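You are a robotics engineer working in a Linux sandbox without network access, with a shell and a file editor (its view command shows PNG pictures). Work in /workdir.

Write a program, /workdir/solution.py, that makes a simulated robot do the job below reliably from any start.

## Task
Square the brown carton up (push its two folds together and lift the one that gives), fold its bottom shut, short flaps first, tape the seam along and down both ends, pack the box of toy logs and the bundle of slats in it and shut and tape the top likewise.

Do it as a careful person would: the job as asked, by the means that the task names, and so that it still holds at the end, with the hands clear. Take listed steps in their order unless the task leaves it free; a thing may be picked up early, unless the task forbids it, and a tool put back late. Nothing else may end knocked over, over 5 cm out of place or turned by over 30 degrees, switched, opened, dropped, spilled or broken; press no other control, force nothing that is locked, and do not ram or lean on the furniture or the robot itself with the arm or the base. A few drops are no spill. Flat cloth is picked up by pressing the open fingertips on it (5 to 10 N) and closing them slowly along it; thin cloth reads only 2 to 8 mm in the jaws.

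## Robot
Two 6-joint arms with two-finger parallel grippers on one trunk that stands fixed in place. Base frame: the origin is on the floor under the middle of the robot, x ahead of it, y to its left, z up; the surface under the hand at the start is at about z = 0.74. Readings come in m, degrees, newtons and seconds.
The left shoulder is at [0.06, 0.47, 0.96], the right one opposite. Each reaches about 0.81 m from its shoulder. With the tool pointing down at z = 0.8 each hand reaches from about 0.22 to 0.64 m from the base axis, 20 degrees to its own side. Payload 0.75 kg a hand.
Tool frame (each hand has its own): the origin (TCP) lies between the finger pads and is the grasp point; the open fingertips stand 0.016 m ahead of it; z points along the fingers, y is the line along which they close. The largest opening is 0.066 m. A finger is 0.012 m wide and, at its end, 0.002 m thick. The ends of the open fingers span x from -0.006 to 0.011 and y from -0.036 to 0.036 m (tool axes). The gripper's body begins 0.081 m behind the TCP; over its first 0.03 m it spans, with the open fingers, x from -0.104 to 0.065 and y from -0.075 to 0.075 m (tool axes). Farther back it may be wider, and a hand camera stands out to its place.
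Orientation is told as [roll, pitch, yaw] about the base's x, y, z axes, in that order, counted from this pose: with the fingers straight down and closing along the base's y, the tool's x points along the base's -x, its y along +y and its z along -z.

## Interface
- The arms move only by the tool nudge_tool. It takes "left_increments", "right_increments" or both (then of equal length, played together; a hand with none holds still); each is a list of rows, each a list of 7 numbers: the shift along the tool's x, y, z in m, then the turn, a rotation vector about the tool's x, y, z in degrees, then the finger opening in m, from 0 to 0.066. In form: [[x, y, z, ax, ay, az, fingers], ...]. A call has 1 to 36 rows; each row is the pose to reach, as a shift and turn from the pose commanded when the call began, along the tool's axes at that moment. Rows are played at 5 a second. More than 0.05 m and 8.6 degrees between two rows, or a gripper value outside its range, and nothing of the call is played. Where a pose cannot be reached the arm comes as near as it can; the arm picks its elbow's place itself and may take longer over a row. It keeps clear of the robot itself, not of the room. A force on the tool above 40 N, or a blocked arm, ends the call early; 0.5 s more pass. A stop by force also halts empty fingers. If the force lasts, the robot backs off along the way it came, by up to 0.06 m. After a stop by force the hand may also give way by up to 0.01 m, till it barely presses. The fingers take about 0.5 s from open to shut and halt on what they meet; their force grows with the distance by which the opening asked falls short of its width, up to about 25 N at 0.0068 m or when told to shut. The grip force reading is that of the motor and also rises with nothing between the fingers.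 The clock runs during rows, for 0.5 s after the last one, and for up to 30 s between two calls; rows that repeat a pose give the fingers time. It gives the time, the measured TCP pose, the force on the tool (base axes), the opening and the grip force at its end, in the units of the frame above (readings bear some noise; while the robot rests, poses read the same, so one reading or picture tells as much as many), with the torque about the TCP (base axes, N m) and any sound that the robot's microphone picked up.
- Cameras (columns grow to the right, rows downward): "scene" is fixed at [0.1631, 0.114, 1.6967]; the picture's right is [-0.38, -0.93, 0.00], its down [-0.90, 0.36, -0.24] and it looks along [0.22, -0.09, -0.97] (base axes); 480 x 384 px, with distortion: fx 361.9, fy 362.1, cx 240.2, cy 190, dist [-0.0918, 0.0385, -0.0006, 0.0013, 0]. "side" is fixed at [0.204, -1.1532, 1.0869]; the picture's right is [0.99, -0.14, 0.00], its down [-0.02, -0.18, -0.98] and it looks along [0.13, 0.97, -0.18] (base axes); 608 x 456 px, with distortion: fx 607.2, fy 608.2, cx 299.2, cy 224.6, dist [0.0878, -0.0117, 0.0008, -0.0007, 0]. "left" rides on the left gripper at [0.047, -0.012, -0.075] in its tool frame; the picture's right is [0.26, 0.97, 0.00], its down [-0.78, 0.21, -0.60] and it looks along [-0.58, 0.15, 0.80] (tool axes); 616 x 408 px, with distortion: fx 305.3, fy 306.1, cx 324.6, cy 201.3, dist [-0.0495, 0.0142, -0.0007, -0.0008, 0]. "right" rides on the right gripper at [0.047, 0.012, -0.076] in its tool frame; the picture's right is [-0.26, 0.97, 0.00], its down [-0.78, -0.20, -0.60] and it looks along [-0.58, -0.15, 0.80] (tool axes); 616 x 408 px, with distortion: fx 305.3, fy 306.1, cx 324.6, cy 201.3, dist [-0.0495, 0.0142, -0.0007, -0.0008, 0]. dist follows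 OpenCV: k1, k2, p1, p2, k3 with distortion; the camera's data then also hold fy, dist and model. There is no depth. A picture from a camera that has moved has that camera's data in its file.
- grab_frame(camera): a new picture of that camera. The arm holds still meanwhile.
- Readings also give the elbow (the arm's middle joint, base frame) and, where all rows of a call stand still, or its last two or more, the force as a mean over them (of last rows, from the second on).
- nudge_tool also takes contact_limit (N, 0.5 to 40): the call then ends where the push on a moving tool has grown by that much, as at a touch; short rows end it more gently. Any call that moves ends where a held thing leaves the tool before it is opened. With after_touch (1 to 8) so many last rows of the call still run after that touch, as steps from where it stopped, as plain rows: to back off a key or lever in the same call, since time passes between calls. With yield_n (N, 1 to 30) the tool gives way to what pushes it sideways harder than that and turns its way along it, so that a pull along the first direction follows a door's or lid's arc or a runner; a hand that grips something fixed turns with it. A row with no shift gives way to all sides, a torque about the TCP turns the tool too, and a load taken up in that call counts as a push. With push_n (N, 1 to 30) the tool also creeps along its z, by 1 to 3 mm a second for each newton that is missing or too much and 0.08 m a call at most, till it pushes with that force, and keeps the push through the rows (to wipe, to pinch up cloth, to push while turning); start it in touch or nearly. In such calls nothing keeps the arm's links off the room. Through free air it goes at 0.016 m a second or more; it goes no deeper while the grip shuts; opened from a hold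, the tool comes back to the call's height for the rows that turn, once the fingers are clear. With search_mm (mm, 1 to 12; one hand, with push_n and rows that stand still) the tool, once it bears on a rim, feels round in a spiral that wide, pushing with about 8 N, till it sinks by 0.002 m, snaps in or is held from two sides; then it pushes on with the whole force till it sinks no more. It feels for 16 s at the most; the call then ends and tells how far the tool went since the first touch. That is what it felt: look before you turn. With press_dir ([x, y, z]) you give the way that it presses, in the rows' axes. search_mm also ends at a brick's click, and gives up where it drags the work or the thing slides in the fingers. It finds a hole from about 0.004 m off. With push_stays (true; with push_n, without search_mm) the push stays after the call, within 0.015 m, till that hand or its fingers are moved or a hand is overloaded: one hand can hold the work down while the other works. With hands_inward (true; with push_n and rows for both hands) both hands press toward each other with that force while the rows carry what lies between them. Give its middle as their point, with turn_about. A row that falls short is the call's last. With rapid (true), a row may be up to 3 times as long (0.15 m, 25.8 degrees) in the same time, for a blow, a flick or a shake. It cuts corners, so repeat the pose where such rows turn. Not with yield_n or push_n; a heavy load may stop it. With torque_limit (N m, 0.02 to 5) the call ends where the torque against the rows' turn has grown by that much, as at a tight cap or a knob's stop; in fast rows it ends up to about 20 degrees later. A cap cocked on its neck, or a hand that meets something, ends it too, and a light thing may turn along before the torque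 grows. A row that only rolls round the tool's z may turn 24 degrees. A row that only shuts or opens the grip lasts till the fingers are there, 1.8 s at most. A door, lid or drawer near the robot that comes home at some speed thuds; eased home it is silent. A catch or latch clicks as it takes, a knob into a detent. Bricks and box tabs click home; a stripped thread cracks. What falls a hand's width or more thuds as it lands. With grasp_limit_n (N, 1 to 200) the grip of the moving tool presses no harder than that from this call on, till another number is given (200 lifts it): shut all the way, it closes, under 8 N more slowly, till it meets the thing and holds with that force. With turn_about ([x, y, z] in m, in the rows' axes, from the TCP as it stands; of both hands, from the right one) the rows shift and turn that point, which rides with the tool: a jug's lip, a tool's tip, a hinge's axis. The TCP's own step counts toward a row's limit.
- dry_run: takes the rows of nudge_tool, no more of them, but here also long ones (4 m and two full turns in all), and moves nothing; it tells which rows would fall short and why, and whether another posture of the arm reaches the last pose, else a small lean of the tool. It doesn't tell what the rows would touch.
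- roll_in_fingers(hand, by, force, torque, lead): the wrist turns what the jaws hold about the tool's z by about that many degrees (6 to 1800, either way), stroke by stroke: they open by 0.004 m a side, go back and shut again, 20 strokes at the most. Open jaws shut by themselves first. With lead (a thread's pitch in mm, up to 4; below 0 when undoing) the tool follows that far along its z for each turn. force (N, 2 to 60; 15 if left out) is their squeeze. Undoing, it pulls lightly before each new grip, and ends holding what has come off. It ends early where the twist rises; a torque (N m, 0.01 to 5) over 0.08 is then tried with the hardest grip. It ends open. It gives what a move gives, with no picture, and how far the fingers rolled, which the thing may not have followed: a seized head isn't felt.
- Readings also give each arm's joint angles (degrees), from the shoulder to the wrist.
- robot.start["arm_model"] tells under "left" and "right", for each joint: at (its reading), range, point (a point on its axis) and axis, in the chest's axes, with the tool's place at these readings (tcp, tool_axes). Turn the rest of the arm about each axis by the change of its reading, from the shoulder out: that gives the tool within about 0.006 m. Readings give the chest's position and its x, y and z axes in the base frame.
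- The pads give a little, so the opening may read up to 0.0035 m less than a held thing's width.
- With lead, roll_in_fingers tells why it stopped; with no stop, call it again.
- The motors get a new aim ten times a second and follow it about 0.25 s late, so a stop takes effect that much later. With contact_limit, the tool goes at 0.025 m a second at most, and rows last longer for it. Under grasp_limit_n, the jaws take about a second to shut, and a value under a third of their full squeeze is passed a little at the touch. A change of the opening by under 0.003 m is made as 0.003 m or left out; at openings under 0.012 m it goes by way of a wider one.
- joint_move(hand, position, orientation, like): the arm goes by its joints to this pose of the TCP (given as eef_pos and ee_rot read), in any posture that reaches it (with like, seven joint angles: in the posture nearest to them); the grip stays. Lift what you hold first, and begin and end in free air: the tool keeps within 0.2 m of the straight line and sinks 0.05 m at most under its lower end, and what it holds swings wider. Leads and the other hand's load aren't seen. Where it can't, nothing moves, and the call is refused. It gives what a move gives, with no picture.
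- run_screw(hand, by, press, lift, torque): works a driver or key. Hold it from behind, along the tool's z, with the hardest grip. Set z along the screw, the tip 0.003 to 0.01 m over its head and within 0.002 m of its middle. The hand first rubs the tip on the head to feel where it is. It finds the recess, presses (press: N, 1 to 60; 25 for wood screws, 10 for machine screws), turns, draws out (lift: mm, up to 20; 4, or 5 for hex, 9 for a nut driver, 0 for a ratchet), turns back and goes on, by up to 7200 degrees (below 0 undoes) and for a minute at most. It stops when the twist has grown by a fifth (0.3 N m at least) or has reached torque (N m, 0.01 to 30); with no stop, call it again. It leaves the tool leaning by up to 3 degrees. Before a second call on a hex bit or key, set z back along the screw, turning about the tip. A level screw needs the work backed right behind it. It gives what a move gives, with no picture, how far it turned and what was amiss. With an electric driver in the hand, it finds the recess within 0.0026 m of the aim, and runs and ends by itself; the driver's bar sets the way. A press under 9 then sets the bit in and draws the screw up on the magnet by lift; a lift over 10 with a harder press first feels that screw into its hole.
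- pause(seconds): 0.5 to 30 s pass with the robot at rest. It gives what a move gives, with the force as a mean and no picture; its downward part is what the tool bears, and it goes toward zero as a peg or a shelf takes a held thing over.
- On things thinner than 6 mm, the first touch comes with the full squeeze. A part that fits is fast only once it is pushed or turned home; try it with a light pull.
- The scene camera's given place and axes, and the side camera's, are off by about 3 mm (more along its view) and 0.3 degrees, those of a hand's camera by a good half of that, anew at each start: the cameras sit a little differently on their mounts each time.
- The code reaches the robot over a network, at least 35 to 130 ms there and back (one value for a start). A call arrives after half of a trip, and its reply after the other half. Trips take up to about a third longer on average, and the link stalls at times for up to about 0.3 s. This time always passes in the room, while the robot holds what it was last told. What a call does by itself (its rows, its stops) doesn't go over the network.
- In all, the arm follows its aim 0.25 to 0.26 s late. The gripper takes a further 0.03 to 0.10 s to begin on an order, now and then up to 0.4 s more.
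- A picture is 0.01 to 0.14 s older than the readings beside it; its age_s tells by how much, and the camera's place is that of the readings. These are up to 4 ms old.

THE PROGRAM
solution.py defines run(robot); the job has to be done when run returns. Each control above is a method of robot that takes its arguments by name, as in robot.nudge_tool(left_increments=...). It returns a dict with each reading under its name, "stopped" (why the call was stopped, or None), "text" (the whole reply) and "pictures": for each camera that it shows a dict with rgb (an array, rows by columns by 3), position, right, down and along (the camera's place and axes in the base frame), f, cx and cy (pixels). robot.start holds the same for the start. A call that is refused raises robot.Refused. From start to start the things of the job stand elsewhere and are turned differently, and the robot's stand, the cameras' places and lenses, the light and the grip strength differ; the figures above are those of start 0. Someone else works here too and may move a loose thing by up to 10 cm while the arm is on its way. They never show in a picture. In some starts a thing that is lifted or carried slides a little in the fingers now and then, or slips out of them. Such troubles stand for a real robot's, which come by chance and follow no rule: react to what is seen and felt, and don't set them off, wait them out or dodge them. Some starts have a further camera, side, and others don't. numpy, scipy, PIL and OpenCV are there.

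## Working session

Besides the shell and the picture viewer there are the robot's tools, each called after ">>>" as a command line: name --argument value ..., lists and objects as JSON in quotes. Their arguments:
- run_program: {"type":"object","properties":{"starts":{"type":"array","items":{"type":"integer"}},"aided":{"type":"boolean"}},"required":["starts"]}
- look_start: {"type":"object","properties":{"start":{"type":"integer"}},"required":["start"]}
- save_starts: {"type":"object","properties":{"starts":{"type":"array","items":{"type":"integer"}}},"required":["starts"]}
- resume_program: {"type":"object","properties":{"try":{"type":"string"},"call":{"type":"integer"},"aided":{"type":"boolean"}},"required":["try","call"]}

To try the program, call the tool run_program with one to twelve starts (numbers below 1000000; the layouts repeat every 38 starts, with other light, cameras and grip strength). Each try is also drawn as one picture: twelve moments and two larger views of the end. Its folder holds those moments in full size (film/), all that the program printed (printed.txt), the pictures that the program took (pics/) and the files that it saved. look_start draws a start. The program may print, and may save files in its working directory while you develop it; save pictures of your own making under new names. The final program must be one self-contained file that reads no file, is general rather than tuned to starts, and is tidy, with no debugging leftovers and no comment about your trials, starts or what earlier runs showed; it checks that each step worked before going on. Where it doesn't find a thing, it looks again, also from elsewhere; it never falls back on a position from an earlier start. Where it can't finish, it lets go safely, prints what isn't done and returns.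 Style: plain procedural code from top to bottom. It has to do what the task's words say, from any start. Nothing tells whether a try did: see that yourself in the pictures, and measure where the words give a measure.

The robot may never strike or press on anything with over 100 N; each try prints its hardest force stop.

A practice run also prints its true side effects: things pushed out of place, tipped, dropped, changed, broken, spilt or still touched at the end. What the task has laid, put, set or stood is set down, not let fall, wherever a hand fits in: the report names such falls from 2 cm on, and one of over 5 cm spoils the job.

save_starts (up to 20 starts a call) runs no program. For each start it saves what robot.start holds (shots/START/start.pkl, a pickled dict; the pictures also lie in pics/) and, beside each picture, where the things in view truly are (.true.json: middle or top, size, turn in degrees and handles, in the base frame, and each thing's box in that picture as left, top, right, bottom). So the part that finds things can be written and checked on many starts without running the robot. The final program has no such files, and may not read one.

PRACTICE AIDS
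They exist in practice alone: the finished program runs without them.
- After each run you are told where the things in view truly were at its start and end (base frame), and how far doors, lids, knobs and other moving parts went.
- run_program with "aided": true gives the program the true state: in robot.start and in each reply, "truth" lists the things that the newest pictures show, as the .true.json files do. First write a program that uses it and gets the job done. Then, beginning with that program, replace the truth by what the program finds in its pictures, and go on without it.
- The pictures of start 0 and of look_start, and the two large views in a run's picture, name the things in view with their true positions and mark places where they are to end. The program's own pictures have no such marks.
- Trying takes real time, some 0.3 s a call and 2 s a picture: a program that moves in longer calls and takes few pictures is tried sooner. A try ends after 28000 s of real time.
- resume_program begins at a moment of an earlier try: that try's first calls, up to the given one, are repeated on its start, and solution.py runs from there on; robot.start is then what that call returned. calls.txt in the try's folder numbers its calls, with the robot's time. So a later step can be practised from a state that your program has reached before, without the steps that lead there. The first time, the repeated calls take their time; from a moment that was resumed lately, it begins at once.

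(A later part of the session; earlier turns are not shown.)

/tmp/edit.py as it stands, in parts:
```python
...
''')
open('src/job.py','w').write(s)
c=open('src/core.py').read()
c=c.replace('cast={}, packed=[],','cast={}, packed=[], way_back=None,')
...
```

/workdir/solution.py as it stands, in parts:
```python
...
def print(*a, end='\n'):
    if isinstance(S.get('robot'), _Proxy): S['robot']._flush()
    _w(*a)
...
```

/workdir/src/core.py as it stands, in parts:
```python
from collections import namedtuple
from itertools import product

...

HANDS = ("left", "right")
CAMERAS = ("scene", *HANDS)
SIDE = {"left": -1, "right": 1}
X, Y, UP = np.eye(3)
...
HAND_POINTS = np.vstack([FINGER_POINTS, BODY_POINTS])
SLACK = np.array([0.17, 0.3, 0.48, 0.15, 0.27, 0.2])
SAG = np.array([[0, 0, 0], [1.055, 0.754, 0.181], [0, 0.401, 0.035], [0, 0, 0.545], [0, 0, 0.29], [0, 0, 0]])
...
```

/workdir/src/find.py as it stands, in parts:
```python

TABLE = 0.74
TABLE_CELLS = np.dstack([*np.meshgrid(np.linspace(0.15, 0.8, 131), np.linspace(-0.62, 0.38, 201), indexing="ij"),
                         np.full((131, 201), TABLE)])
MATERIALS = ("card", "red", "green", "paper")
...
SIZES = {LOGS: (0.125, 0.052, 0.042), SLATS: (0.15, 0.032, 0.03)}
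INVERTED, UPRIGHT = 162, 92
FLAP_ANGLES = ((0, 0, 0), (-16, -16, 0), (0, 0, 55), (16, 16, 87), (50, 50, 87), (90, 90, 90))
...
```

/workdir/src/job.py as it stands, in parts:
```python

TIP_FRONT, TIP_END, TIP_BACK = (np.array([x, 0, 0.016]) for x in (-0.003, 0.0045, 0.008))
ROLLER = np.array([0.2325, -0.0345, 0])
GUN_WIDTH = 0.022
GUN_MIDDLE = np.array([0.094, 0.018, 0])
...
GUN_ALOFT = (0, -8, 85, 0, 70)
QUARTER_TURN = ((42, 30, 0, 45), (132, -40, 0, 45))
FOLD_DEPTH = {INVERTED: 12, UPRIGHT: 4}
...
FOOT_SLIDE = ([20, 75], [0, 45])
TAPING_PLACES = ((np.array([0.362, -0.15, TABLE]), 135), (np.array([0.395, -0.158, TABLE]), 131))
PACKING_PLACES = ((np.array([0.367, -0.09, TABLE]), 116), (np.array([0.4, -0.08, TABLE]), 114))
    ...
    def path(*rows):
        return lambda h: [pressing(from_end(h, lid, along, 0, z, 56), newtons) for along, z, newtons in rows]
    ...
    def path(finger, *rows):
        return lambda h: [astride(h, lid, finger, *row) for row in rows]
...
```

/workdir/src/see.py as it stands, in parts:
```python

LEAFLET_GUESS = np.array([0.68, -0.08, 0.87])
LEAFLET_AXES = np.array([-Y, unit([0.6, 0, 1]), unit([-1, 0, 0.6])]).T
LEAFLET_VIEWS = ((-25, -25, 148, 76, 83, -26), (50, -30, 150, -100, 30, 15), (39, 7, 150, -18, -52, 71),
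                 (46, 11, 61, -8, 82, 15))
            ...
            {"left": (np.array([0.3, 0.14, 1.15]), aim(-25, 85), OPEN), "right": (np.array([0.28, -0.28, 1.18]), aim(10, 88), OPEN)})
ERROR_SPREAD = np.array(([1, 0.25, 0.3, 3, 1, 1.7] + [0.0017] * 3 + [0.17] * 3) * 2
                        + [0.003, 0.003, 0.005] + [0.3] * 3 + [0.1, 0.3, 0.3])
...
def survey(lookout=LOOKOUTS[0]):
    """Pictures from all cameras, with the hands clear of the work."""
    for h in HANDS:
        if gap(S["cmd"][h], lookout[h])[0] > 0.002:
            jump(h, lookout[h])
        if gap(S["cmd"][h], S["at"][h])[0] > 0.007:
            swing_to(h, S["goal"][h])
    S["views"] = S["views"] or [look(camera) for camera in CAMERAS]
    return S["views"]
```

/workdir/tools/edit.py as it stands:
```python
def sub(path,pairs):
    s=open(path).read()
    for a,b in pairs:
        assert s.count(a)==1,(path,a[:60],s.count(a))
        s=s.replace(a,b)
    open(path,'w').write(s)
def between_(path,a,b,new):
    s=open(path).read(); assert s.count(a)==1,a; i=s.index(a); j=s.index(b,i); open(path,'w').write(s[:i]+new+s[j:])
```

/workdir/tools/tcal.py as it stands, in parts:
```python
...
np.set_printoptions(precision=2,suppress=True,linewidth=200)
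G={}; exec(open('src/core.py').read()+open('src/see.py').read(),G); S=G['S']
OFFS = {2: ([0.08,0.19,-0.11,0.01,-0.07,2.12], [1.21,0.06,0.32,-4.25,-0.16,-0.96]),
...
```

View /workdir/v/a.png

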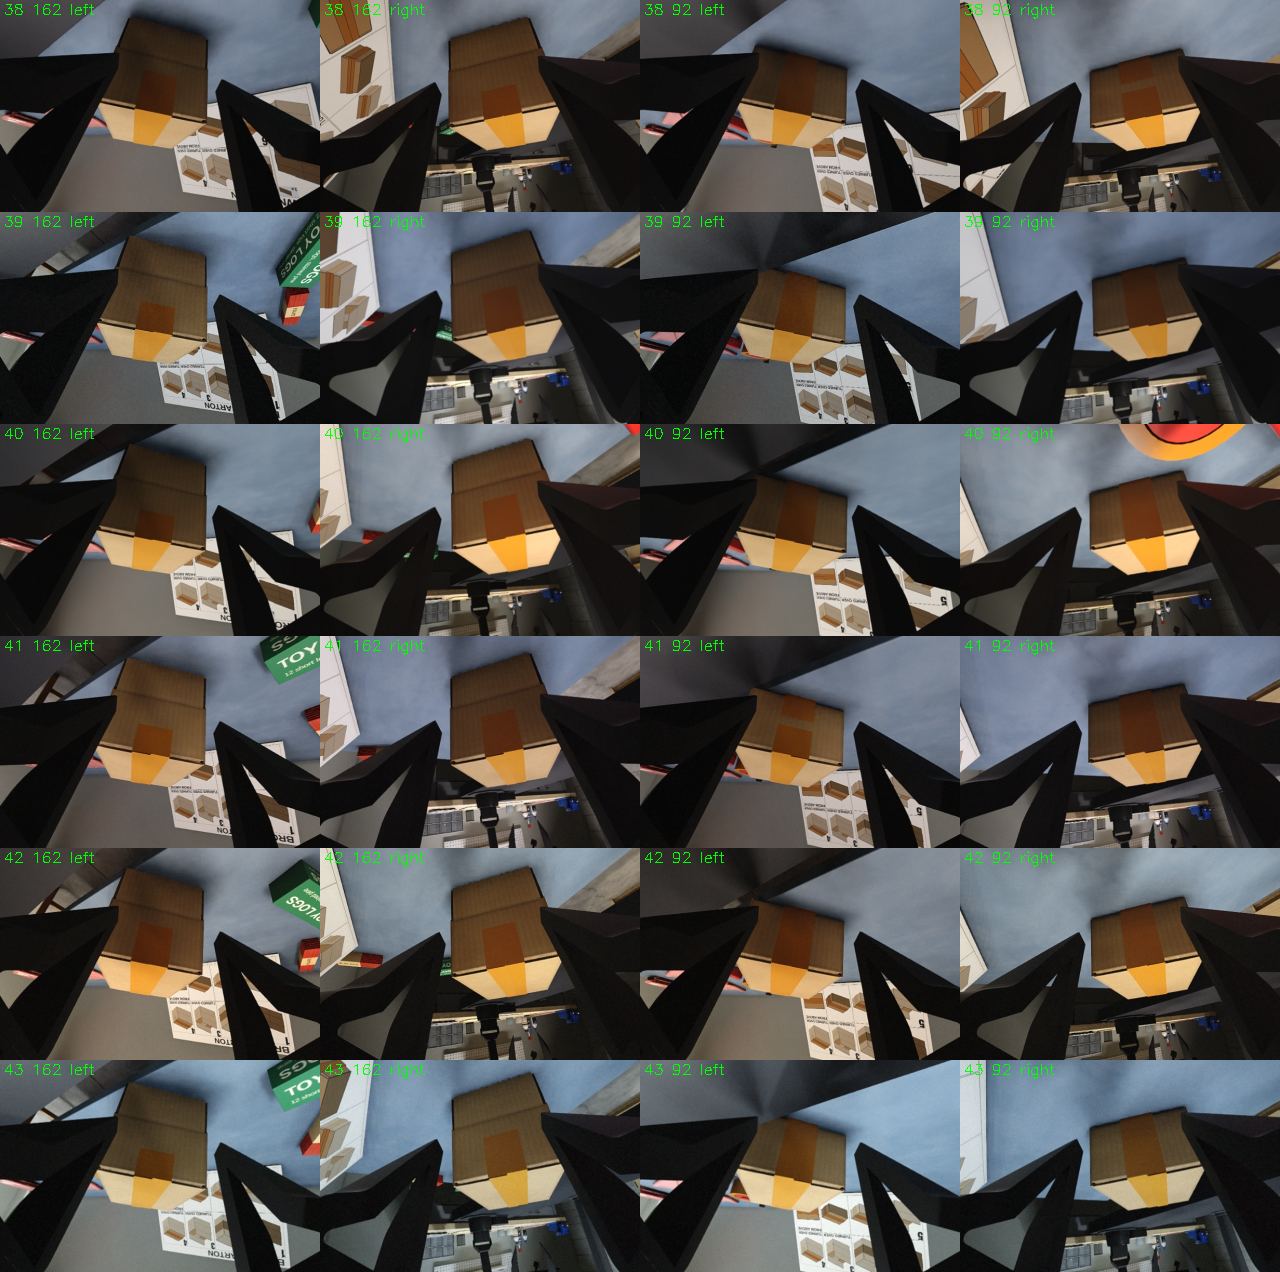

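```bash
cd /workdir; cat > /tmp/e3.py <<'E'
import sys; sys.path.insert(0,'tools')
from edit import *
sub('src/core.py',[
('''from collections import namedtuple
''','''"""Squares a flat carton up, shuts and tapes its bottom, packs the toy logs and the slats, and shuts and tapes its top.

Poses are (position, axes) in the base frame, in m. Places on the carton are in mm, angles in degrees, forces in N.
"""
from collections import namedtuple
'''),
('''
HANDS = ("left", "right")
''','''
# ---- The arms ----

HANDS = ("left", "right")
'''),
('''SLACK = np''','''# For each joint: its play from friction, and how it gives under the arm's weight, the tape gun's weight and a push.
SLACK = np'''),
('''S = {}
''','''# All that has been read, seen and commanded so far.
S = {}
'''),
('''    pass
''','''    """A step can't go on as planned."""
'''),
])
sub('src/see.py',[
('''

LEAFLET_GUESS''','''

# ---- The cameras ----

# The leaflet's print serves as the calibration target; its plane is fitted, beginning from a rough guess.
LEAFLET_GUESS'''),
('''ERROR_SPREAD = ''','''# The expected size of each arm's joint offsets and camera error, of the scene camera's error and of the leaflet's shift and tilt.
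ERROR_SPREAD = '''),
('''[0] > 0.007:''','''[0] > 0.005:'''),
])
sub('src/find.py',[
('''

TABLE = 0.74''','''

# ---- Finding things ----

TABLE = 0.74'''),
('''INVERTED, UPRIGHT = ''','''# How high the upper creases are, in mm, with the carton standing on its open top flaps and on its shut bottom.
INVERTED, UPRIGHT = '''),
])
sub('src/job.py',[
('''

TIP_FRONT, TIP_END''','''

# ---- The job ----

TIP_FRONT, TIP_END'''),
('''ROLLER = np''','''# The gun's axes: from the middle of its handle, x towards its head, y towards the roll, z up as it lies on the table.
ROLLER = np'''),
('''QUARTER_TURN = ''','''# Holds on the carton's ends, as (spin, dip and skew of the right hand, roll of the left).
QUARTER_TURN = '''),
('''TAPING_PLACES = ''','''# Where both arms can work on the carton, for a table that begins near the robot and for one farther off.
TAPING_PLACES = '''),
])
E
python3 /tmp/e3.py; cat > tools/tidy.py <<'E'
src=''.join(open(f).read() for f in open('src/parts').read().split())
src=''.join(l for l in src.splitlines(True) if 'S["_' not in l)
compile(src,'solution.py','exec'); open('solution.py','w').write(src)
import ast,re
t=ast.parse(src); names=[n.name for n in t.body if isinstance(n,(ast.FunctionDef,ast.ClassDef))]+[x.id for n in t.body if isinstance(n,ast.Assign) for tg in n.targets for x in ast.walk(tg) if isinstance(x,ast.Name)]
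print(len(src.splitlines()),'lines; unused:',[n for n in names if len(re.findall(r'\b'+n+r'\b',src))<2],'longest',max(map(len,src.splitlines())))
E
python3 tools/tidy.py; sed -n 1,48p solution.py; grep -n "print(" solution.py
```

```text
1498 lines; unused: ['run'] longest 142
"""Squares a flat carton up, shuts and tapes its bottom, packs the toy logs and the slats, and shuts and tapes its top.

Poses are (position, axes) in the base frame, in m. Places on the carton are in mm, angles in degrees, forces in N.
"""
from collections import namedtuple
from itertools import product

import cv2
import numpy as np
from scipy.optimize import minimize
from scipy.spatial.transform import Rotation as Rot

# ---- The arms ----

HANDS = ("left", "right")
CAMERAS = ("scene", *HANDS)
SIDE = {"left": -1, "right": 1}
X, Y, UP = np.eye(3)
TOOL_DOWN = np.diag([-1.0, 1.0, -1.0])
TOOL_IN_WRIST = np.array([[0.0, 0.0, 1.0], [0.0, 1.0, 0.0], [-1.0, 0.0, 0.0]])
UPPER_ARM, UPPER_BEND, FOREARM, HAND = 0.3059, 11.23, 0.3, 0.1997
JOINT_LOW = np.array([-175, -104, 13, -173, -103, -173])
JOINT_HIGH = np.array([175, 69, 176, 173, 124, 173])
NEUTRAL = (10.0, -5.0, 95.0, 0.0, 80.0, 0.0)
OPEN = 0.066
FINGER_POINTS = np.array([(0.0025 + x * (0.0055 + 0.38 * up), y * (0.035 + 0.2 * up), 0.016 - up)
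                          for up in np.linspace(0, 0.068, 12) for x in (-1, 1) for y in (-1, -0.7, 0.7, 1)])
BODY_POINTS = np.array([(x, y, z) for xs, ys, zs in (((0.064,), (-0.03, 0, 0.03), (-0.06,)),
                                                     ((-0.03, 0.03), (-0.075, -0.025, 0.025, 0.075), (-0.081, -0.14)),
                                                     ((-0.104, -0.07, 0.065), (-0.025, 0.025), (-0.078, -0.115)),
                                                     ((-0.035, 0.035), (-0.035, 0.035), (-0.2,)))
                        for x in xs for y in ys for z in zs])
HAND_POINTS = np.vstack([FINGER_POINTS, BODY_POINTS])
# For each joint: its play from friction, and how it gives under the arm's weight, the tape gun's weight and a push.
SLACK = np.array([0.17, 0.3, 0.48, 0.15, 0.27, 0.2])
SAG = np.array([[0, 0, 0], [1.055, 0.754, 0.181], [0, 0.401, 0.035], [0, 0, 0.545], [0, 0, 0.29], [0, 0, 0]])
LOAD_SAG = np.array([0, 1.15, 0.5, 3.5, 2.3, 3.0])
SOFTNESS = np.array([0.26, 0.3, 0.18, 0.7, 0.2, 3.0])
DECK = (np.array([0, 0, 0.655]), np.eye(3), np.array([0.384, 1.3, 0.4]))
# All that has been read, seen and commanded so far.
S = {}


class Unfinished(Exception):
    """A step can't go on as planned."""


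def unit(v):
1171:            print(f"Trouble with the tape gun: {trouble}")
1470:            print(f"Trouble: {trouble}")
1476:                    print(f"Trouble while letting go: {trouble}")
1496:            print("Not done:", ", ".join(words for words, *_ in STEPS[k:]))
1498:    print("The carton is packed, shut and taped.")
```

>>> run_program --starts '[53,54,55,56,59,60,61,62,63,64,65,66]' --aided false

```text
start 53: the program ran to its end; ended at 767 s after 418 calls; force stops 0; side effects: none; picture: runs/105_start53/film.png
truly, at the start (base frame, m): brown carton middle [0.37, 0.005, 0.742], turned -63.0 degrees; box of toy logs middle [0.375, 0.195, 0.761], turned 173.0 degrees; brown carton inside top [0.334, -0.013, 0.813], turned -63.0 degrees; bundle of slats middle [0.575, 0.217, 0.755], turned 176.0 degrees; brown carton back bottom flap middle [0.361, -0.157, 0.751], turned to 0.0 degrees (shut 90.0, open 0.0); brown carton front bottom flap middle [0.297, -0.032, 0.742], turned to 0.0 degrees (shut 90.0, open 0.0); brown carton back wall middle [0.433, -0.12, 0.751], turned to 178.0 degrees (shut 90.0, open 0.0); brown carton left bottom flap middle [0.285, 0.001, 0.748], turned to 0.0 degrees (shut 90.0, open 0.0); brown carton left wall middle [0.354, 0.036, 0.748], turned to 2.0 degrees (shut 90.0, open 0.0); brown carton right bottom flap middle [0.38, -0.186, 0.744], turned to -0.0 degrees (shut 90.0, open 0.0); brown carton right wall middle [0.45, -0.151, 0.744], turned to 2.0 degrees (shut 90.0, open 0.0); brown carton back top flap middle [0.506, -0.083, 0.751], turned to 0.0 degrees (shut 90.0, open 0.0); brown carton front top flap middle [0.442, 0.042, 0.742], turned to 0.0 degrees (shut 90.0, open 0.0); brown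 carton left top flap middle [0.423, 0.071, 0.748], turned to 0.0 degrees (shut 90.0, open 0.0); brown carton right top flap middle [0.518, -0.116, 0.744], turned to -0.0 degrees (shut 90.0, open 0.0); carton leaflet middle [0.685, -0.037, 0.873], turned -85.0 degrees
truly, at the end (base frame, m): brown carton middle [0.411, -0.106, 0.787], turned -44.0 degrees; box of toy logs middle [0.369, -0.167, 0.768], turned 137.0 degrees; brown carton inside top [0.361, -0.158, 0.748], turned -44.0 degrees; bundle of slats middle [0.371, -0.17, 0.804], turned 136.0 degrees; brown carton right top flap middle [0.411, -0.205, 0.829], turned to 89.9 degrees (shut 90.0, open 0.0); red tape gun middle [0.445, -0.401, 0.769], turned -8.0 degrees; brown carton right wall middle [0.436, -0.23, 0.787], turned to 91.9 degrees (shut 90.0, open 0.0); brown carton back top flap middle [0.332, -0.181, 0.833], turned to 89.9 degrees (shut 90.0, open 0.0); brown carton front top flap middle [0.386, -0.132, 0.833], turned to 90.2 degrees (shut 90.0, open 0.0); brown carton back wall middle [0.308, -0.206, 0.787], turned to 88.1 degrees (shut 90.0, open 0.0); brown carton right bottom flap middle [0.411, -0.205, 0.745], turned to 89.7 degrees (shut 90.0, open 0.0)
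truly, parts that move: brown carton back bottom flap turns from 90 (shut) to 0 (open) degrees: 0 at the start, 0 to 90.3 on the way, 90 at the end; brown carton front bottom flap turns from 90 (shut) to 0 (open) degrees: 0 at the start, 0 to 90.4 on the way, 90 at the end; brown carton back wall turns from 90 (shut) to 0 (open) degrees: 178 at the start, 45 to 178 on the way, 88.1 at the end; brown carton left bottom flap turns from 90 (shut) to 0 (open) degrees: 0 at the start, 0 to 125.9 on the way, 89.7 at the end; brown carton left wall turns from 90 (shut) to 0 (open) degrees: 2 at the start, 2 to 135 on the way, 91.9 at the end; brown carton right bottom flap turns from 90 (shut) to 0 (open) degrees: -0 at the start, -0 to 122 on the way, 89.7 at the end; brown carton right wall turns from 90 (shut) to 0 (open) degrees: 2 at the start, 2 to 135 on the way, 91.9 at the end; brown carton back top flap turns from 90 (shut) to 0 (open) degrees: 0 at the start, -42 to 90.4 on the way, 89.9 at the end
The carton is packed, shut and taped.

start 54: the program ran to its end; ended at 827 s after 450 calls; force stops 0; side effects: none; picture: runs/105_start54/film.png
truly, at the start (base frame, m): brown carton middle [0.379, -0.05, 0.742], turned -91.0 degrees; box of toy logs middle [0.38, 0.14, 0.761], turned 64.0 degrees; brown carton inside top [0.339, -0.049, 0.813], turned -91.0 degrees; bundle of slats middle [0.563, 0.175, 0.755], turned -4.0 degrees; brown carton back bottom flap middle [0.294, -0.188, 0.751], turned to 0.0 degrees (shut 90.0, open 0.0); brown carton back wall middle [0.375, -0.19, 0.751], turned to 178.0 degrees (shut 90.0, open 0.0); brown carton right bottom flap middle [0.297, -0.223, 0.744], turned to -0.0 degrees (shut 90.0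, open 0.0); brown carton right wall middle [0.375, -0.225, 0.744], turned to 2.0 degrees (shut 90.0, open 0.0); brown carton front bottom flap middle [0.297, -0.048, 0.742], turned to 0.0 degrees (shut 90.0, open 0.0); brown carton left bottom flap middle [0.302, -0.013, 0.748], turned to 0.0 degrees (shut 90.0, open 0.0); brown carton back top flap middle [0.457, -0.192, 0.751], turned to 0.0 degrees (shut 90.0, open 0.0); brown carton left wall middle [0.379, -0.015, 0.748], turned to 2.0 degrees (shut 90.0, open 0.0); brown carton right top flap middle [0.452, -0.227, 0.744], turned to -0.0 degrees (shut 90.0, open 0.0); brown carton front top flap middle [0.46, -0.052, 0.742], turned to 0.0 degrees (shut 90.0, open 0.0); brown carton left top flap middle [0.457, -0.017, 0.748], turned to 0.0 degrees (shut 90.0, open 0.0); carton leaflet middle [0.668, -0.151, 0.873], turned -91.0 degrees
truly, at the end (base frame, m): brown carton middle [0.402, -0.104, 0.787], turned -44.0 degrees; box of toy logs middle [0.362, -0.166, 0.768], turned 136.0 degrees; brown carton inside top [0.353, -0.156, 0.748], turned -44.0 degrees; bundle of slats middle [0.364, -0.166, 0.804], turned -44.0 degrees; brown carton right top flap middle [0.403, -0.202, 0.829], turned to 89.8 degrees (shut 90.0, open 0.0); red tape gun middle [0.456, -0.443, 0.769], turned 8.0 degrees; brown carton right wall middle [0.428, -0.228, 0.787], turned to 91.8 degrees (shut 90.0, open 0.0); brown carton back top flap middle [0.324, -0.179, 0.833], turned to 89.9 degrees (shut 90.0, open 0.0); brown carton front top flap middle [0.378, -0.13, 0.833], turned to 90.2 degrees (shut 90.0, open 0.0); brown carton back wall middle [0.3, -0.205, 0.787], turned to 88.2 degrees (shut 90.0, open 0.0)
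truly, parts that move: brown carton back bottom flap turns from 90 (shut) to 0 (open) degrees: 0 at the start, 0 to 90.3 on the way, 90 at the end; brown carton back wall turns from 90 (shut) to 0 (open) degrees: 178 at the start, 45 to 178 on the way, 88.2 at the end; brown carton right bottom flap turns from 90 (shut) to 0 (open) degrees: -0 at the start, -0 to 117.2 on the way, 89.7 at the end; brown carton right wall turns from 90 (shut) to 0 (open) degrees: 2 at the start, 2 to 135.1 on the way, 91.8 at the end; brown carton front bottom flap turns from 90 (shut) to 0 (open) degrees: 0 at the start, 0 to 90.4 on the way, 90 at the end; brown carton left bottom flap turns from 90 (shut) to 0 (open) degrees: 0 at the start, 0 to 125.7 on the way, 89.7 at the end; brown carton back top flap turns from 90 (shut) to 0 (open) degrees: 0 at the start, -42.3 to 90.4 on the way, 89.9 at the end; brown carton left wall turns from 90 (shut) to 0 (open) degrees: 2 at the start, 2 to 135.1 on the way, 91.8 at the end
The carton is packed, shut and taped.

start 55: the program ran to its end; ended at 800 s after 421 calls; force stops 0; side effects: none; picture: runs/105_start55/film.png
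truly, at the start (base frame, m): brown carton middle [0.366, -0.071, 0.742], turned -60.0 degrees; box of toy logs middle [0.345, 0.134, 0.761], turned 147.0 degrees; brown carton inside top [0.331, -0.091, 0.813], turned -60.0 degrees; bundle of slats middle [0.504, 0.153, 0.755], turned 151.0 degrees; brown carton back bottom flap middle [0.365, -0.233, 0.751], turned to 0.0 degrees (shut 90.0, open 0.0); brown carton back wall middle [0.435, -0.192, 0.751], turned to 178.0 degrees (shut 90.0, open 0.0); brown carton front bottom flap middle [0.295, -0.111, 0.742], turned to 0.0 degrees (shut 90.0, open 0.0); brown carton back top flap middle [0.506, -0.151, 0.751], turned to 0.0 degrees (shut 90.0, open 0.0); brown carton left bottom flap middle [0.281, -0.079, 0.748], turned to 0.0 degrees (shut 90.0, open 0.0); brown carton left wall middle [0.348, -0.04, 0.748], turned to 2.0 degrees (shut 90.0, open 0.0); brown carton front top flap middle [0.436, -0.03, 0.742], turned to 0.0 degrees (shut 90.0, open 0.0); brown carton left top flap middle [0.415, -0.002, 0.748], turned to 0.0 degrees (shut 90.0, open 0.0); red tape gun middle [0.463, -0.435, 0.769], turned 10.0 degrees; carton leaflet middle [0.704, -0.101, 0.873], turned -90.0 degrees
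truly, at the end (base frame, m): brown carton middle [0.401, -0.105, 0.787], turned -42.0 degrees; box of toy logs middle [0.364, -0.169, 0.768], turned 137.0 degrees; brown carton inside top [0.353, -0.158, 0.748], turned -42.0 degrees; bundle of slats middle [0.362, -0.168, 0.804], turned 138.0 degrees; brown carton right top flap middle [0.404, -0.203, 0.829], turned to 89.9 degrees (shut 90.0, open 0.0); red tape gun middle [0.465, -0.426, 0.769], turned 12.0 degrees; brown carton right wall middle [0.43, -0.228, 0.787], turned to 92.4 degrees (shut 90.0, open 0.0); brown carton back top flap middle [0.324, -0.181, 0.833], turned to 90.0 degrees (shut 90.0, open 0.0); brown carton front top flap middle [0.377, -0.132, 0.833], turned to 90.2 degrees (shut 90.0, open 0.0); brown carton back wall middle [0.3, -0.207, 0.787], turned to 87.6 degrees (shut 90.0, open 0.0)
truly, parts that move: brown carton back bottom flap turns from 90 (shut) to 0 (open) degrees: 0 at the start, 0 to 90.3 on the way, 90 at the end; brown carton back wall turns from 90 (shut) to 0 (open) degrees: 178 at the start, 45 to 178 on the way, 87.6 at the end; brown carton front bottom flap turns from 90 (shut) to 0 (open) degrees: 0 at the start, 0 to 90.4 on the way, 90 at the end; brown carton back top flap turns from 90 (shut) to 0 (open) degrees: 0 at the start, -39.5 to 90.4 on the way, 90 at the end; brown carton left bottom flap turns from 90 (shut) to 0 (open) degrees: 0 at the start, 0 to 125.6 on the way, 89.7 at the end; brown carton left wall turns from 90 (shut) to 0 (open) degrees: 2 at the start, 2 to 135.1 on the way, 92.4 at the end; brown carton front top flap turns from 90 (shut) to 0 (open) degrees: 0 at the start, -38.7 to 90.3 on the way, 90.2 at the end; brown carton left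 top flap turns from 90 (shut) to 0 (open) degrees: 0 at the start, 0 to 96.7 on the way, 89.9 at the end
The carton is packed, shut and taped.

start 56: the program ran to its end; ended at 807 s after 444 calls; force stops 0; side effects: none; picture: runs/105_start56/film.png
truly, at the start (base frame, m): brown carton middle [0.428, -0.045, 0.742], turned -117.0 degrees; box of toy logs middle [0.351, 0.155, 0.761], turned -19.0 degrees; brown carton inside top [0.392, -0.027, 0.813], turned -117.0 degrees; bundle of slats middle [0.51, 0.15, 0.755], turned -150.0 degrees; brown carton back wall middle [0.365, -0.17, 0.751], turned to 178.0 degrees (shut 90.0, open 0.0); brown carton back top flap middle [0.438, -0.206, 0.751], turned to 0.0 degrees (shut 90.0, open 0.0); brown carton back bottom flap middle [0.292, -0.133, 0.751], turned to 0.0 degrees (shut 90.0, open 0.0); brown carton left wall middle [0.444, -0.013, 0.748], turned to 2.0 degrees (shut 90.0, open 0.0); brown carton front top flap middle [0.5, -0.081, 0.742], turned to 0.0 degrees (shut 90.0, open 0.0); brown carton front bottom flap middle [0.355, -0.008, 0.742], turned to 0.0 degrees (shut 90.0, open 0.0); brown carton right bottom flap middle [0.28, -0.166, 0.744], turned to -0.0 degrees (shut 90.0, open 0.0); brown carton left top flap middle [0.513, -0.048, 0.748], turned to 0.0 degrees (shut 90.0, open 0.0); brown carton left bottom flap middle [0.374, 0.021, 0.748], turned to 0.0 degrees (shut 90.0, open 0.0); carton leaflet middle [0.722, -0.076, 0.873], turned -85.0 degrees; red tape gun middle [0.427, -0.445, 0.769], turned -7.0 degrees
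truly, at the end (base frame, m): brown carton middle [0.404, -0.103, 0.787], turned -42.0 degrees; box of toy logs middle [0.367, -0.166, 0.768], turned -42.0 degrees; brown carton inside top [0.355, -0.156, 0.748], turned -42.0 degrees; bundle of slats middle [0.366, -0.167, 0.804], turned 138.0 degrees; brown carton right top flap middle [0.407, -0.201, 0.829], turned to 89.9 degrees (shut 90.0, open 0.0); red tape gun middle [0.432, -0.438, 0.769], turned -7.0 degrees; brown carton right wall middle [0.432, -0.226, 0.787], turned to 92.4 degrees (shut 90.0, open 0.0); brown carton back top flap middle [0.327, -0.178, 0.833], turned to 89.9 degrees (shut 90.0, open 0.0); brown carton front top flap middle [0.38, -0.129, 0.833], turned to 90.2 degrees (shut 90.0, open 0.0); brown carton back wall middle [0.303, -0.205, 0.787], turned to 87.6 degrees (shut 90.0, open 0.0); brown carton right bottom flap middle [0.407, -0.201, 0.745], turned to 89.7 degrees (shut 90.0, open 0.0)
truly, parts that move: brown carton back wall turns from 90 (shut) to 0 (open) degrees: 178 at the start, 45 to 178 on the way, 87.6 at the end; brown carton back top flap turns from 90 (shut) to 0 (open) degrees: 0 at the start, -39.8 to 90.4 on the way, 89.9 at the end; brown carton back bottom flap turns from 90 (shut) to 0 (open) degrees: 0 at the start, 0 to 90.3 on the way, 90 at the end; brown carton left wall turns from 90 (shut) to 0 (open) degrees: 2 at the start, 2 to 135.1 on the way, 92.4 at the end; brown carton front top flap turns from 90 (shut) to 0 (open) degrees: 0 at the start, -36.2 to 90.4 on the way, 90.2 at the end; brown carton front bottom flap turns from 90 (shut) to 0 (open) degrees: 0 at the start, 0 to 90.4 on the way, 90 at the end; brown carton right bottom flap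 turns from 90 (shut) to 0 (open) degrees: -0 at the start, -0 to 118 on the way, 89.7 at the end; brown carton left top flap turns from 90 (shut) to 0 (open) degrees: 0 at the start, 0 to 96.7 on the way, 89.9 at the end
The carton is packed, shut and taped.

start 59: the program ran to its end; ended at 910 s after 496 calls; force stops 0; side effects: none; picture: runs/105_start59/film.png
truly, at the start (base frame, m): brown carton middle [0.409, -0.095, 0.742], turned -112.0 degrees; box of toy logs middle [0.324, 0.134, 0.761], turned 106.0 degrees; brown carton inside top [0.372, -0.08, 0.813], turned -112.0 degrees; bundle of slats middle [0.511, 0.116, 0.755], turned 173.0 degrees; brown carton back wall middle [0.357, -0.225, 0.751], turned to 178.0 degrees (shut 90.0, open 0.0); brown carton back top flap middle [0.433, -0.255, 0.751], turned to 0.0 degrees (shut 90.0, open 0.0); brown carton back bottom flap middle [0.282, -0.195, 0.751], turned to 0.0 degrees (shut 90.0, open 0.0); brown carton left wall middle [0.422, -0.062, 0.748], turned to 2.0 degrees (shut 90.0, open 0.0); brown carton front top flap middle [0.485, -0.125, 0.742], turned to 0.0 degrees (shut 90.0, open 0.0); brown carton front bottom flap middle [0.333, -0.065, 0.742], turned to 0.0 degrees (shut 90.0, open 0.0); brown carton left top flap middle [0.494, -0.091, 0.748], turned to 0.0 degrees (shut 90.0, open 0.0); brown carton left bottom flap middle [0.35, -0.033, 0.748], turned to 0.0 degrees (shut 90.0, open 0.0); red tape gun middle [0.457, -0.418, 0.769], turned -5.0 degrees; carton leaflet middle [0.712, -0.067, 0.873], turned -91.0 degrees
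truly, at the end (base frame, m): brown carton middle [0.411, -0.111, 0.787], turned -44.0 degrees; box of toy logs middle [0.37, -0.173, 0.768], turned 135.0 degrees; brown carton inside top [0.362, -0.162, 0.748], turned -44.0 degrees; bundle of slats middle [0.372, -0.173, 0.804], turned 136.0 degrees; brown carton right top flap middle [0.412, -0.209, 0.829], turned to 89.8 degrees (shut 90.0, open 0.0); red tape gun middle [0.457, -0.413, 0.769], turned -6.0 degrees; brown carton right wall middle [0.437, -0.235, 0.787], turned to 91.9 degrees (shut 90.0, open 0.0); brown carton back top flap middle [0.333, -0.185, 0.833], turned to 89.9 degrees (shut 90.0, open 0.0); brown carton front top flap middle [0.387, -0.136, 0.833], turned to 90.2 degrees (shut 90.0, open 0.0); brown carton back wall middle [0.308, -0.211, 0.787], turned to 88.1 degrees (shut 90.0, open 0.0)
truly, parts that move: brown carton back wall turns from 90 (shut) to 0 (open) degrees: 178 at the start, 45 to 178 on the way, 88.1 at the end; brown carton back top flap turns from 90 (shut) to 0 (open) degrees: 0 at the start, -40.1 to 90.4 on the way, 89.9 at the end; brown carton back bottom flap turns from 90 (shut) to 0 (open) degrees: 0 at the start, 0 to 90.3 on the way, 90 at the end; brown carton left wall turns from 90 (shut) to 0 (open) degrees: 2 at the start, 2 to 135.1 on the way, 91.9 at the end; brown carton front top flap turns from 90 (shut) to 0 (open) degrees: 0 at the start, -34.7 to 90.3 on the way, 90.2 at the end; brown carton front bottom flap turns from 90 (shut) to 0 (open) degrees: 0 at the start, 0 to 90.4 on the way, 90 at the end; brown carton left top flap turns from 90 (shut) to 0 (open) degrees: 0 at the start, 0 to 96.7 on the way, 89.8 at the end; brown carton left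 bottom flap turns from 90 (shut) to 0 (open) degrees: 0 at the start, 0 to 125.8 on the way, 89.7 at the end
The carton is packed, shut and taped.

start 60: the program ran to its end; ended at 785 s after 412 calls; force stops 0; side effects: none; picture: runs/105_start60/film.png
truly, at the start (base frame, m): brown carton middle [0.394, -0.119, 0.742], turned -85.0 degrees; box of toy logs middle [0.373, 0.108, 0.761], turned 23.0 degrees; brown carton inside top [0.354, -0.122, 0.813], turned -85.0 degrees; bundle of slats middle [0.569, 0.15, 0.755], turned -1.0 degrees; brown carton left wall middle [0.391, -0.084, 0.748], turned to 2.0 degrees (shut 90.0, open 0.0); brown carton left bottom flap middle [0.314, -0.09, 0.748], turned to 0.0 degrees (shut 90.0, open 0.0); brown carton back bottom flap middle [0.324, -0.265, 0.751], turned to 0.0 degrees (shut 90.0, open 0.0); brown carton back wall middle [0.405, -0.258, 0.751], turned to 178.0 degrees (shut 90.0, open 0.0); brown carton right bottom flap middle [0.331, -0.3, 0.744], turned to -0.0 degrees (shut 90.0, open 0.0); brown carton left top flap middle [0.468, -0.078, 0.748], turned to 0.0 degrees (shut 90.0, open 0.0); brown carton right wall middle [0.408, -0.293, 0.744], turned to 2.0 degrees (shut 90.0, open 0.0); brown carton front bottom flap middle [0.313, -0.125, 0.742], turned to 0.0 degrees (shut 90.0, open 0.0); brown carton back top flap middle [0.486, -0.252, 0.751], turned to 0.0 degrees (shut 90.0, open 0.0); brown carton right top flap middle [0.485, -0.287, 0.744], turned to -0.0 degrees (shut 90.0, open 0.0); brown carton front top flap middle [0.475, -0.112, 0.742], turned to 0.0 degrees (shut 90.0, open 0.0); red tape gun middle [0.471, -0.444, 0.769], turned 6.0 degrees
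truly, at the end (base frame, m): brown carton middle [0.405, -0.104, 0.787], turned -42.0 degrees; box of toy logs middle [0.367, -0.168, 0.768], turned 139.0 degrees; brown carton inside top [0.357, -0.158, 0.748], turned -42.0 degrees; bundle of slats middle [0.367, -0.164, 0.804], turned -41.0 degrees; brown carton right top flap middle [0.409, -0.202, 0.829], turned to 89.8 degrees (shut 90.0, open 0.0); red tape gun middle [0.473, -0.42, 0.769], turned 10.0 degrees; brown carton right wall middle [0.434, -0.227, 0.787], turned to 92.3 degrees (shut 90.0, open 0.0); brown carton back top flap middle [0.329, -0.181, 0.833], turned to 89.9 degrees (shut 90.0, open 0.0); brown carton front top flap middle [0.381, -0.131, 0.833], turned to 90.2 degrees (shut 90.0, open 0.0); brown carton back wall middle [0.305, -0.207, 0.787], turned to 87.7 degrees (shut 90.0, open 0.0); brown carton right bottom flap middle [0.409, -0.202, 0.745], turned to 89.7 degrees (shut 90.0, open 0.0)
truly, parts that move: brown carton left wall turns from 90 (shut) to 0 (open) degrees: 2 at the start, 2 to 135.1 on the way, 92.3 at the end; brown carton left bottom flap turns from 90 (shut) to 0 (open) degrees: 0 at the start, 0 to 125.8 on the way, 89.7 at the end; brown carton back bottom flap turns from 90 (shut) to 0 (open) degrees: 0 at the start, 0 to 90.3 on the way, 90 at the end; brown carton back wall turns from 90 (shut) to 0 (open) degrees: 178 at the start, 45 to 178 on the way, 87.7 at the end; brown carton right bottom flap turns from 90 (shut) to 0 (open) degrees: -0 at the start, -0 to 118.2 on the way, 89.7 at the end; brown carton left top flap turns from 90 (shut) to 0 (open) degrees: 0 at the start, -0.1 to 96.7 on the way, 89.8 at the end; brown carton right wall turns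 from 90 (shut) to 0 (open) degrees: 2 at the start, 2 to 135.1 on the way, 92.3 at the end; brown carton front bottom flap turns from 90 (shut) to 0 (open) degrees: 0 at the start, 0 to 90.4 on the way, 90 at the end
The carton is packed, shut and taped.

start 61: the program ran to its end; ended at 794 s after 428 calls; force stops 0; side effects: none; picture: runs/105_start61/film.png
truly, at the start (base frame, m): brown carton middle [0.459, 0.027, 0.742], turned -85.0 degrees; box of toy logs middle [0.336, 0.201, 0.761], turned 15.0 degrees; brown carton inside top [0.419, 0.023, 0.813], turned -85.0 degrees; bundle of slats middle [0.505, 0.199, 0.755], turned -165.0 degrees; brown carton back bottom flap middle [0.391, -0.12, 0.751], turned to 0.0 degrees (shut 90.0, open 0.0); brown carton right bottom flap middle [0.398, -0.155, 0.744], turned to -0.0 degrees (shut 90.0, open 0.0); brown carton front bottom flap middle [0.378, 0.019, 0.742], turned to 0.0 degrees (shut 90.0, open 0.0); brown carton back wall middle [0.472, -0.112, 0.751], turned to 178.0 degrees (shut 90.0, open 0.0); brown carton left bottom flap middle [0.378, 0.055, 0.748], turned to 0.0 degrees (shut 90.0, open 0.0); brown carton right wall middle [0.475, -0.148, 0.744], turned to 2.0 degrees (shut 90.0, open 0.0); brown carton left wall middle [0.455, 0.062, 0.748], turned to 2.0 degrees (shut 90.0, open 0.0); brown carton back top flap middle [0.553, -0.105, 0.751], turned to 0.0 degrees (shut 90.0, open 0.0); brown carton front top flap middle [0.54, 0.035, 0.742], turned to 0.0 degrees (shut 90.0, open 0.0); brown carton left top flap middle [0.532, 0.069, 0.748], turned to 0.0 degrees (shut 90.0, open 0.0); red tape gun middle [0.466, -0.391, 0.769], turned 4.0 degrees; carton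 leaflet middle [0.73, 0.004, 0.873], turned -91.0 degrees
truly, at the end (base frame, m): brown carton middle [0.419, -0.094, 0.787], turned -48.0 degrees; box of toy logs middle [0.378, -0.158, 0.768], turned -48.0 degrees; brown carton inside top [0.365, -0.142, 0.748], turned -48.0 degrees; bundle of slats middle [0.378, -0.158, 0.804], turned 132.0 degrees; brown carton right top flap middle [0.414, -0.197, 0.829], turned to 89.9 degrees (shut 90.0, open 0.0); red tape gun middle [0.467, -0.393, 0.769], turned 1.0 degrees; brown carton right wall middle [0.438, -0.223, 0.787], turned to 88.1 degrees (shut 90.0, open 0.0); brown carton back top flap middle [0.341, -0.169, 0.833], turned to 89.9 degrees (shut 90.0, open 0.0); brown carton front top flap middle [0.392, -0.118, 0.833], turned to 90.2 degrees (shut 90.0, open 0.0); brown carton back wall middle [0.315, -0.193, 0.787], turned to 91.9 degrees (shut 90.0, open 0.0)
truly, parts that move: brown carton back bottom flap turns from 90 (shut) to 0 (open) degrees: 0 at the start, 0 to 90.3 on the way, 90 at the end; brown carton right bottom flap turns from 90 (shut) to 0 (open) degrees: -0 at the start, -0 to 115.8 on the way, 89.7 at the end; brown carton front bottom flap turns from 90 (shut) to 0 (open) degrees: 0 at the start, 0 to 90.4 on the way, 90 at the end; brown carton back wall turns from 90 (shut) to 0 (open) degrees: 178 at the start, 45 to 178 on the way, 91.9 at the end; brown carton left bottom flap turns from 90 (shut) to 0 (open) degrees: 0 at the start, 0 to 125.2 on the way, 89.7 at the end; brown carton right wall turns from 90 (shut) to 0 (open) degrees: 2 at the start, 2 to 135.1 on the way, 88.1 at the end; brown carton left wall turns from 90 (shut) to 0 (open) degrees: 2 at the start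, 2 to 135.1 on the way, 88.1 at the end; brown carton back top flap turns from 90 (shut) to 0 (open) degrees: 0 at the start, -38.8 to 90.4 on the way, 89.9 at the end
The carton is packed, shut and taped.

start 62: the program ran to its end; ended at 786 s after 438 calls; force stops 0; side effects: none; picture: runs/105_start62/film.png
truly, at the start (base frame, m): brown carton middle [0.437, -0.06, 0.742], turned -90.0 degrees; box of toy logs middle [0.316, 0.128, 0.761], turned 1.0 degrees; brown carton inside top [0.397, -0.06, 0.813], turned -90.0 degrees; bundle of slats middle [0.542, 0.13, 0.755], turned 0.0 degrees; brown carton left bottom flap middle [0.36, -0.025, 0.748], turned to 0.0 degrees (shut 90.0, open 0.0); brown carton front bottom flap middle [0.356, -0.06, 0.742], turned to 0.0 degrees (shut 90.0, open 0.0); brown carton back bottom flap middle [0.356, -0.2, 0.751], turned to 0.0 degrees (shut 90.0, open 0.0); brown carton left wall middle [0.437, -0.025, 0.748], turned to 2.0 degrees (shut 90.0, open 0.0); brown carton right bottom flap middle [0.36, -0.235, 0.744], turned to -0.0 degrees (shut 90.0, open 0.0); brown carton back wall middle [0.437, -0.2, 0.751], turned to 178.0 degrees (shut 90.0, open 0.0); brown carton right wall middle [0.437, -0.235, 0.744], turned to 2.0 degrees (shut 90.0, open 0.0); brown carton left top flap middle [0.514, -0.025, 0.748], turned to 0.0 degrees (shut 90.0, open 0.0); brown carton front top flap middle [0.518, -0.06, 0.742], turned to 0.0 degrees (shut 90.0, open 0.0); brown carton back top flap middle [0.518, -0.2, 0.751], turned to 0.0 degrees (shut 90.0, open 0.0)
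truly, at the end (base frame, m): brown carton middle [0.403, -0.114, 0.787], turned -46.0 degrees; box of toy logs middle [0.359, -0.173, 0.768], turned -45.0 degrees; brown carton inside top [0.352, -0.164, 0.748], turned -46.0 degrees; bundle of slats middle [0.362, -0.17, 0.804], turned -45.0 degrees; brown carton right top flap middle [0.401, -0.213, 0.829], turned to 89.8 degrees (shut 90.0, open 0.0); red tape gun middle [0.465, -0.409, 0.769], turned -6.0 degrees; brown carton right wall middle [0.425, -0.24, 0.787], turned to 91.5 degrees (shut 90.0, open 0.0); brown carton back top flap middle [0.323, -0.187, 0.833], turned to 89.9 degrees (shut 90.0, open 0.0); brown carton front top flap middle [0.377, -0.139, 0.833], turned to 90.1 degrees (shut 90.0, open 0.0); brown carton back wall middle [0.298, -0.212, 0.787], turned to 88.5 degrees (shut 90.0, open 0.0); brown carton right bottom flap middle [0.401, -0.213, 0.745], turned to 89.7 degrees (shut 90.0, open 0.0)
truly, parts that move: brown carton left bottom flap turns from 90 (shut) to 0 (open) degrees: 0 at the start, 0 to 125.9 on the way, 89.7 at the end; brown carton front bottom flap turns from 90 (shut) to 0 (open) degrees: 0 at the start, 0 to 90.4 on the way, 90 at the end; brown carton back bottom flap turns from 90 (shut) to 0 (open) degrees: 0 at the start, 0 to 90.3 on the way, 90 at the end; brown carton left wall turns from 90 (shut) to 0 (open) degrees: 2 at the start, 2 to 135.1 on the way, 91.5 at the end; brown carton right bottom flap turns from 90 (shut) to 0 (open) degrees: -0 at the start, -0 to 124.4 on the way, 89.7 at the end; brown carton back wall turns from 90 (shut) to 0 (open) degrees: 178 at the start, 45 to 178 on the way, 88.5 at the end; brown carton right wall turns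 from 90 (shut) to 0 (open) degrees: 2 at the start, 2 to 135.1 on the way, 91.5 at the end; brown carton left top flap turns from 90 (shut) to 0 (open) degrees: 0 at the start, 0 to 96.8 on the way, 89.8 at the end
The carton is packed, shut and taped.

start 63: the program ran to its end; ended at 779 s after 438 calls; force stops 0; side effects: none; picture: runs/105_start63/film.png
truly, at the start (base frame, m): brown carton middle [0.469, -0.087, 0.742], turned -121.0 degrees; box of toy logs middle [0.33, 0.11, 0.761], turned 14.0 degrees; brown carton inside top [0.435, -0.067, 0.813], turned -121.0 degrees; bundle of slats middle [0.51, 0.156, 0.755], turned 17.0 degrees; brown carton back bottom flap middle [0.328, -0.165, 0.751], turned to 0.0 degrees (shut 90.0, open 0.0); brown carton right bottom flap middle [0.313, -0.198, 0.744], turned to -0.0 degrees (shut 90.0, open 0.0); brown carton back wall middle [0.398, -0.207, 0.751], turned to 178.0 degrees (shut 90.0, open 0.0); brown carton front bottom flap middle [0.399, -0.045, 0.742], turned to 0.0 degrees (shut 90.0, open 0.0); brown carton left bottom flap middle [0.42, -0.017, 0.748], turned to 0.0 degrees (shut 90.0, open 0.0); brown carton back top flap middle [0.467, -0.249, 0.751], turned to 0.0 degrees (shut 90.0, open 0.0); brown carton left wall middle [0.487, -0.057, 0.748], turned to 2.0 degrees (shut 90.0, open 0.0); brown carton front top flap middle [0.539, -0.128, 0.742], turned to 0.0 degrees (shut 90.0, open 0.0); brown carton left top flap middle [0.554, -0.096, 0.748], turned to 0.0 degrees (shut 90.0, open 0.0); red tape gun middle [0.433, -0.442, 0.769], turned -3.0 degrees
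truly, at the end (base frame, m): brown carton middle [0.408, -0.109, 0.787], turned -42.0 degrees; box of toy logs middle [0.37, -0.172, 0.768], turned -42.0 degrees; brown carton inside top [0.36, -0.162, 0.748], turned -42.0 degrees; bundle of slats middle [0.369, -0.169, 0.804], turned -42.0 degrees; brown carton right top flap middle [0.412, -0.207, 0.829], turned to 89.8 degrees (shut 90.0, open 0.0); red tape gun middle [0.439, -0.441, 0.769], turned -9.0 degrees; brown carton right wall middle [0.437, -0.232, 0.787], turned to 92.4 degrees (shut 90.0, open 0.0); brown carton back top flap middle [0.332, -0.185, 0.833], turned to 89.9 degrees (shut 90.0, open 0.0); brown carton front top flap middle [0.384, -0.136, 0.833], turned to 90.2 degrees (shut 90.0, open 0.0); brown carton back wall middle [0.308, -0.212, 0.787], turned to 87.6 degrees (shut 90.0, open 0.0); brown carton right bottom flap middle [0.412, -0.207, 0.745], turned to 89.7 degrees (shut 90.0, open 0.0)
truly, parts that move: brown carton back bottom flap turns from 90 (shut) to 0 (open) degrees: 0 at the start, 0 to 90.3 on the way, 90 at the end; brown carton right bottom flap turns from 90 (shut) to 0 (open) degrees: -0 at the start, -0 to 119.6 on the way, 89.7 at the end; brown carton back wall turns from 90 (shut) to 0 (open) degrees: 178 at the start, 45 to 178 on the way, 87.6 at the end; brown carton front bottom flap turns from 90 (shut) to 0 (open) degrees: 0 at the start, 0 to 90.4 on the way, 90 at the end; brown carton left bottom flap turns from 90 (shut) to 0 (open) degrees: 0 at the start, 0 to 125.7 on the way, 89.7 at the end; brown carton back top flap turns from 90 (shut) to 0 (open) degrees: 0 at the start, -40.4 to 90.4 on the way, 89.9 at the end; brown carton left wall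 turns from 90 (shut) to 0 (open) degrees: 2 at the start, 2 to 135.1 on the way, 92.4 at the end; brown carton front top flap turns from 90 (shut) to 0 (open) degrees: 0 at the start, -37.1 to 90.3 on the way, 90.2 at the end
The carton is packed, shut and taped.

start 64: the program ran to its end; ended at 888 s after 481 calls; force stops 0; side effects: none; picture: runs/105_start64/film.png
truly, at the start (base frame, m): box of toy logs middle [0.389, 0.152, 0.761], turned -119.0 degrees; brown carton inside top [0.397, -0.06, 0.813], turned -90.0 degrees; bundle of slats middle [0.561, 0.147, 0.755], turned -42.0 degrees; packing scale tare button middle [0.285, 0.741, 0.899], slid to -0.0 (shut 0.0, open 0.002); packing scale middle [0.23, 0.827, 0.889], turned 0.0 degrees; brown carton back wall middle [0.437, -0.2, 0.751], turned to 178.0 degrees (shut 90.0, open 0.0); brown carton back bottom flap middle [0.356, -0.2, 0.751], turned to 0.0 degrees (shut 90.0, open 0.0); brown carton back top flap middle [0.518, -0.2, 0.751], turned to 0.0 degrees (shut 90.0, open 0.0); brown carton front bottom flap middle [0.356, -0.06, 0.742], turned to 0.0 degrees (shut 90.0, open 0.0); red tape gun middle [0.456, -0.414, 0.769], turned 0.0 degrees; brown carton left wall middle [0.437, -0.025, 0.748], turned to 2.0 degrees (shut 90.0, open 0.0); brown carton front top flap middle [0.518, -0.06, 0.742], turned to 0.0 degrees (shut 90.0, open 0.0); brown carton left bottom flap middle [0.36, -0.025, 0.748], turned to 0.0 degrees (shut 90.0, open 0.0); brown carton left top flap middle [0.514, -0.025, 0.748], turned to 0.0 degrees (shut 90.0, open 0.0); carton leaflet middle [0.741, -0.13, 0.873], turned -90.0 degrees
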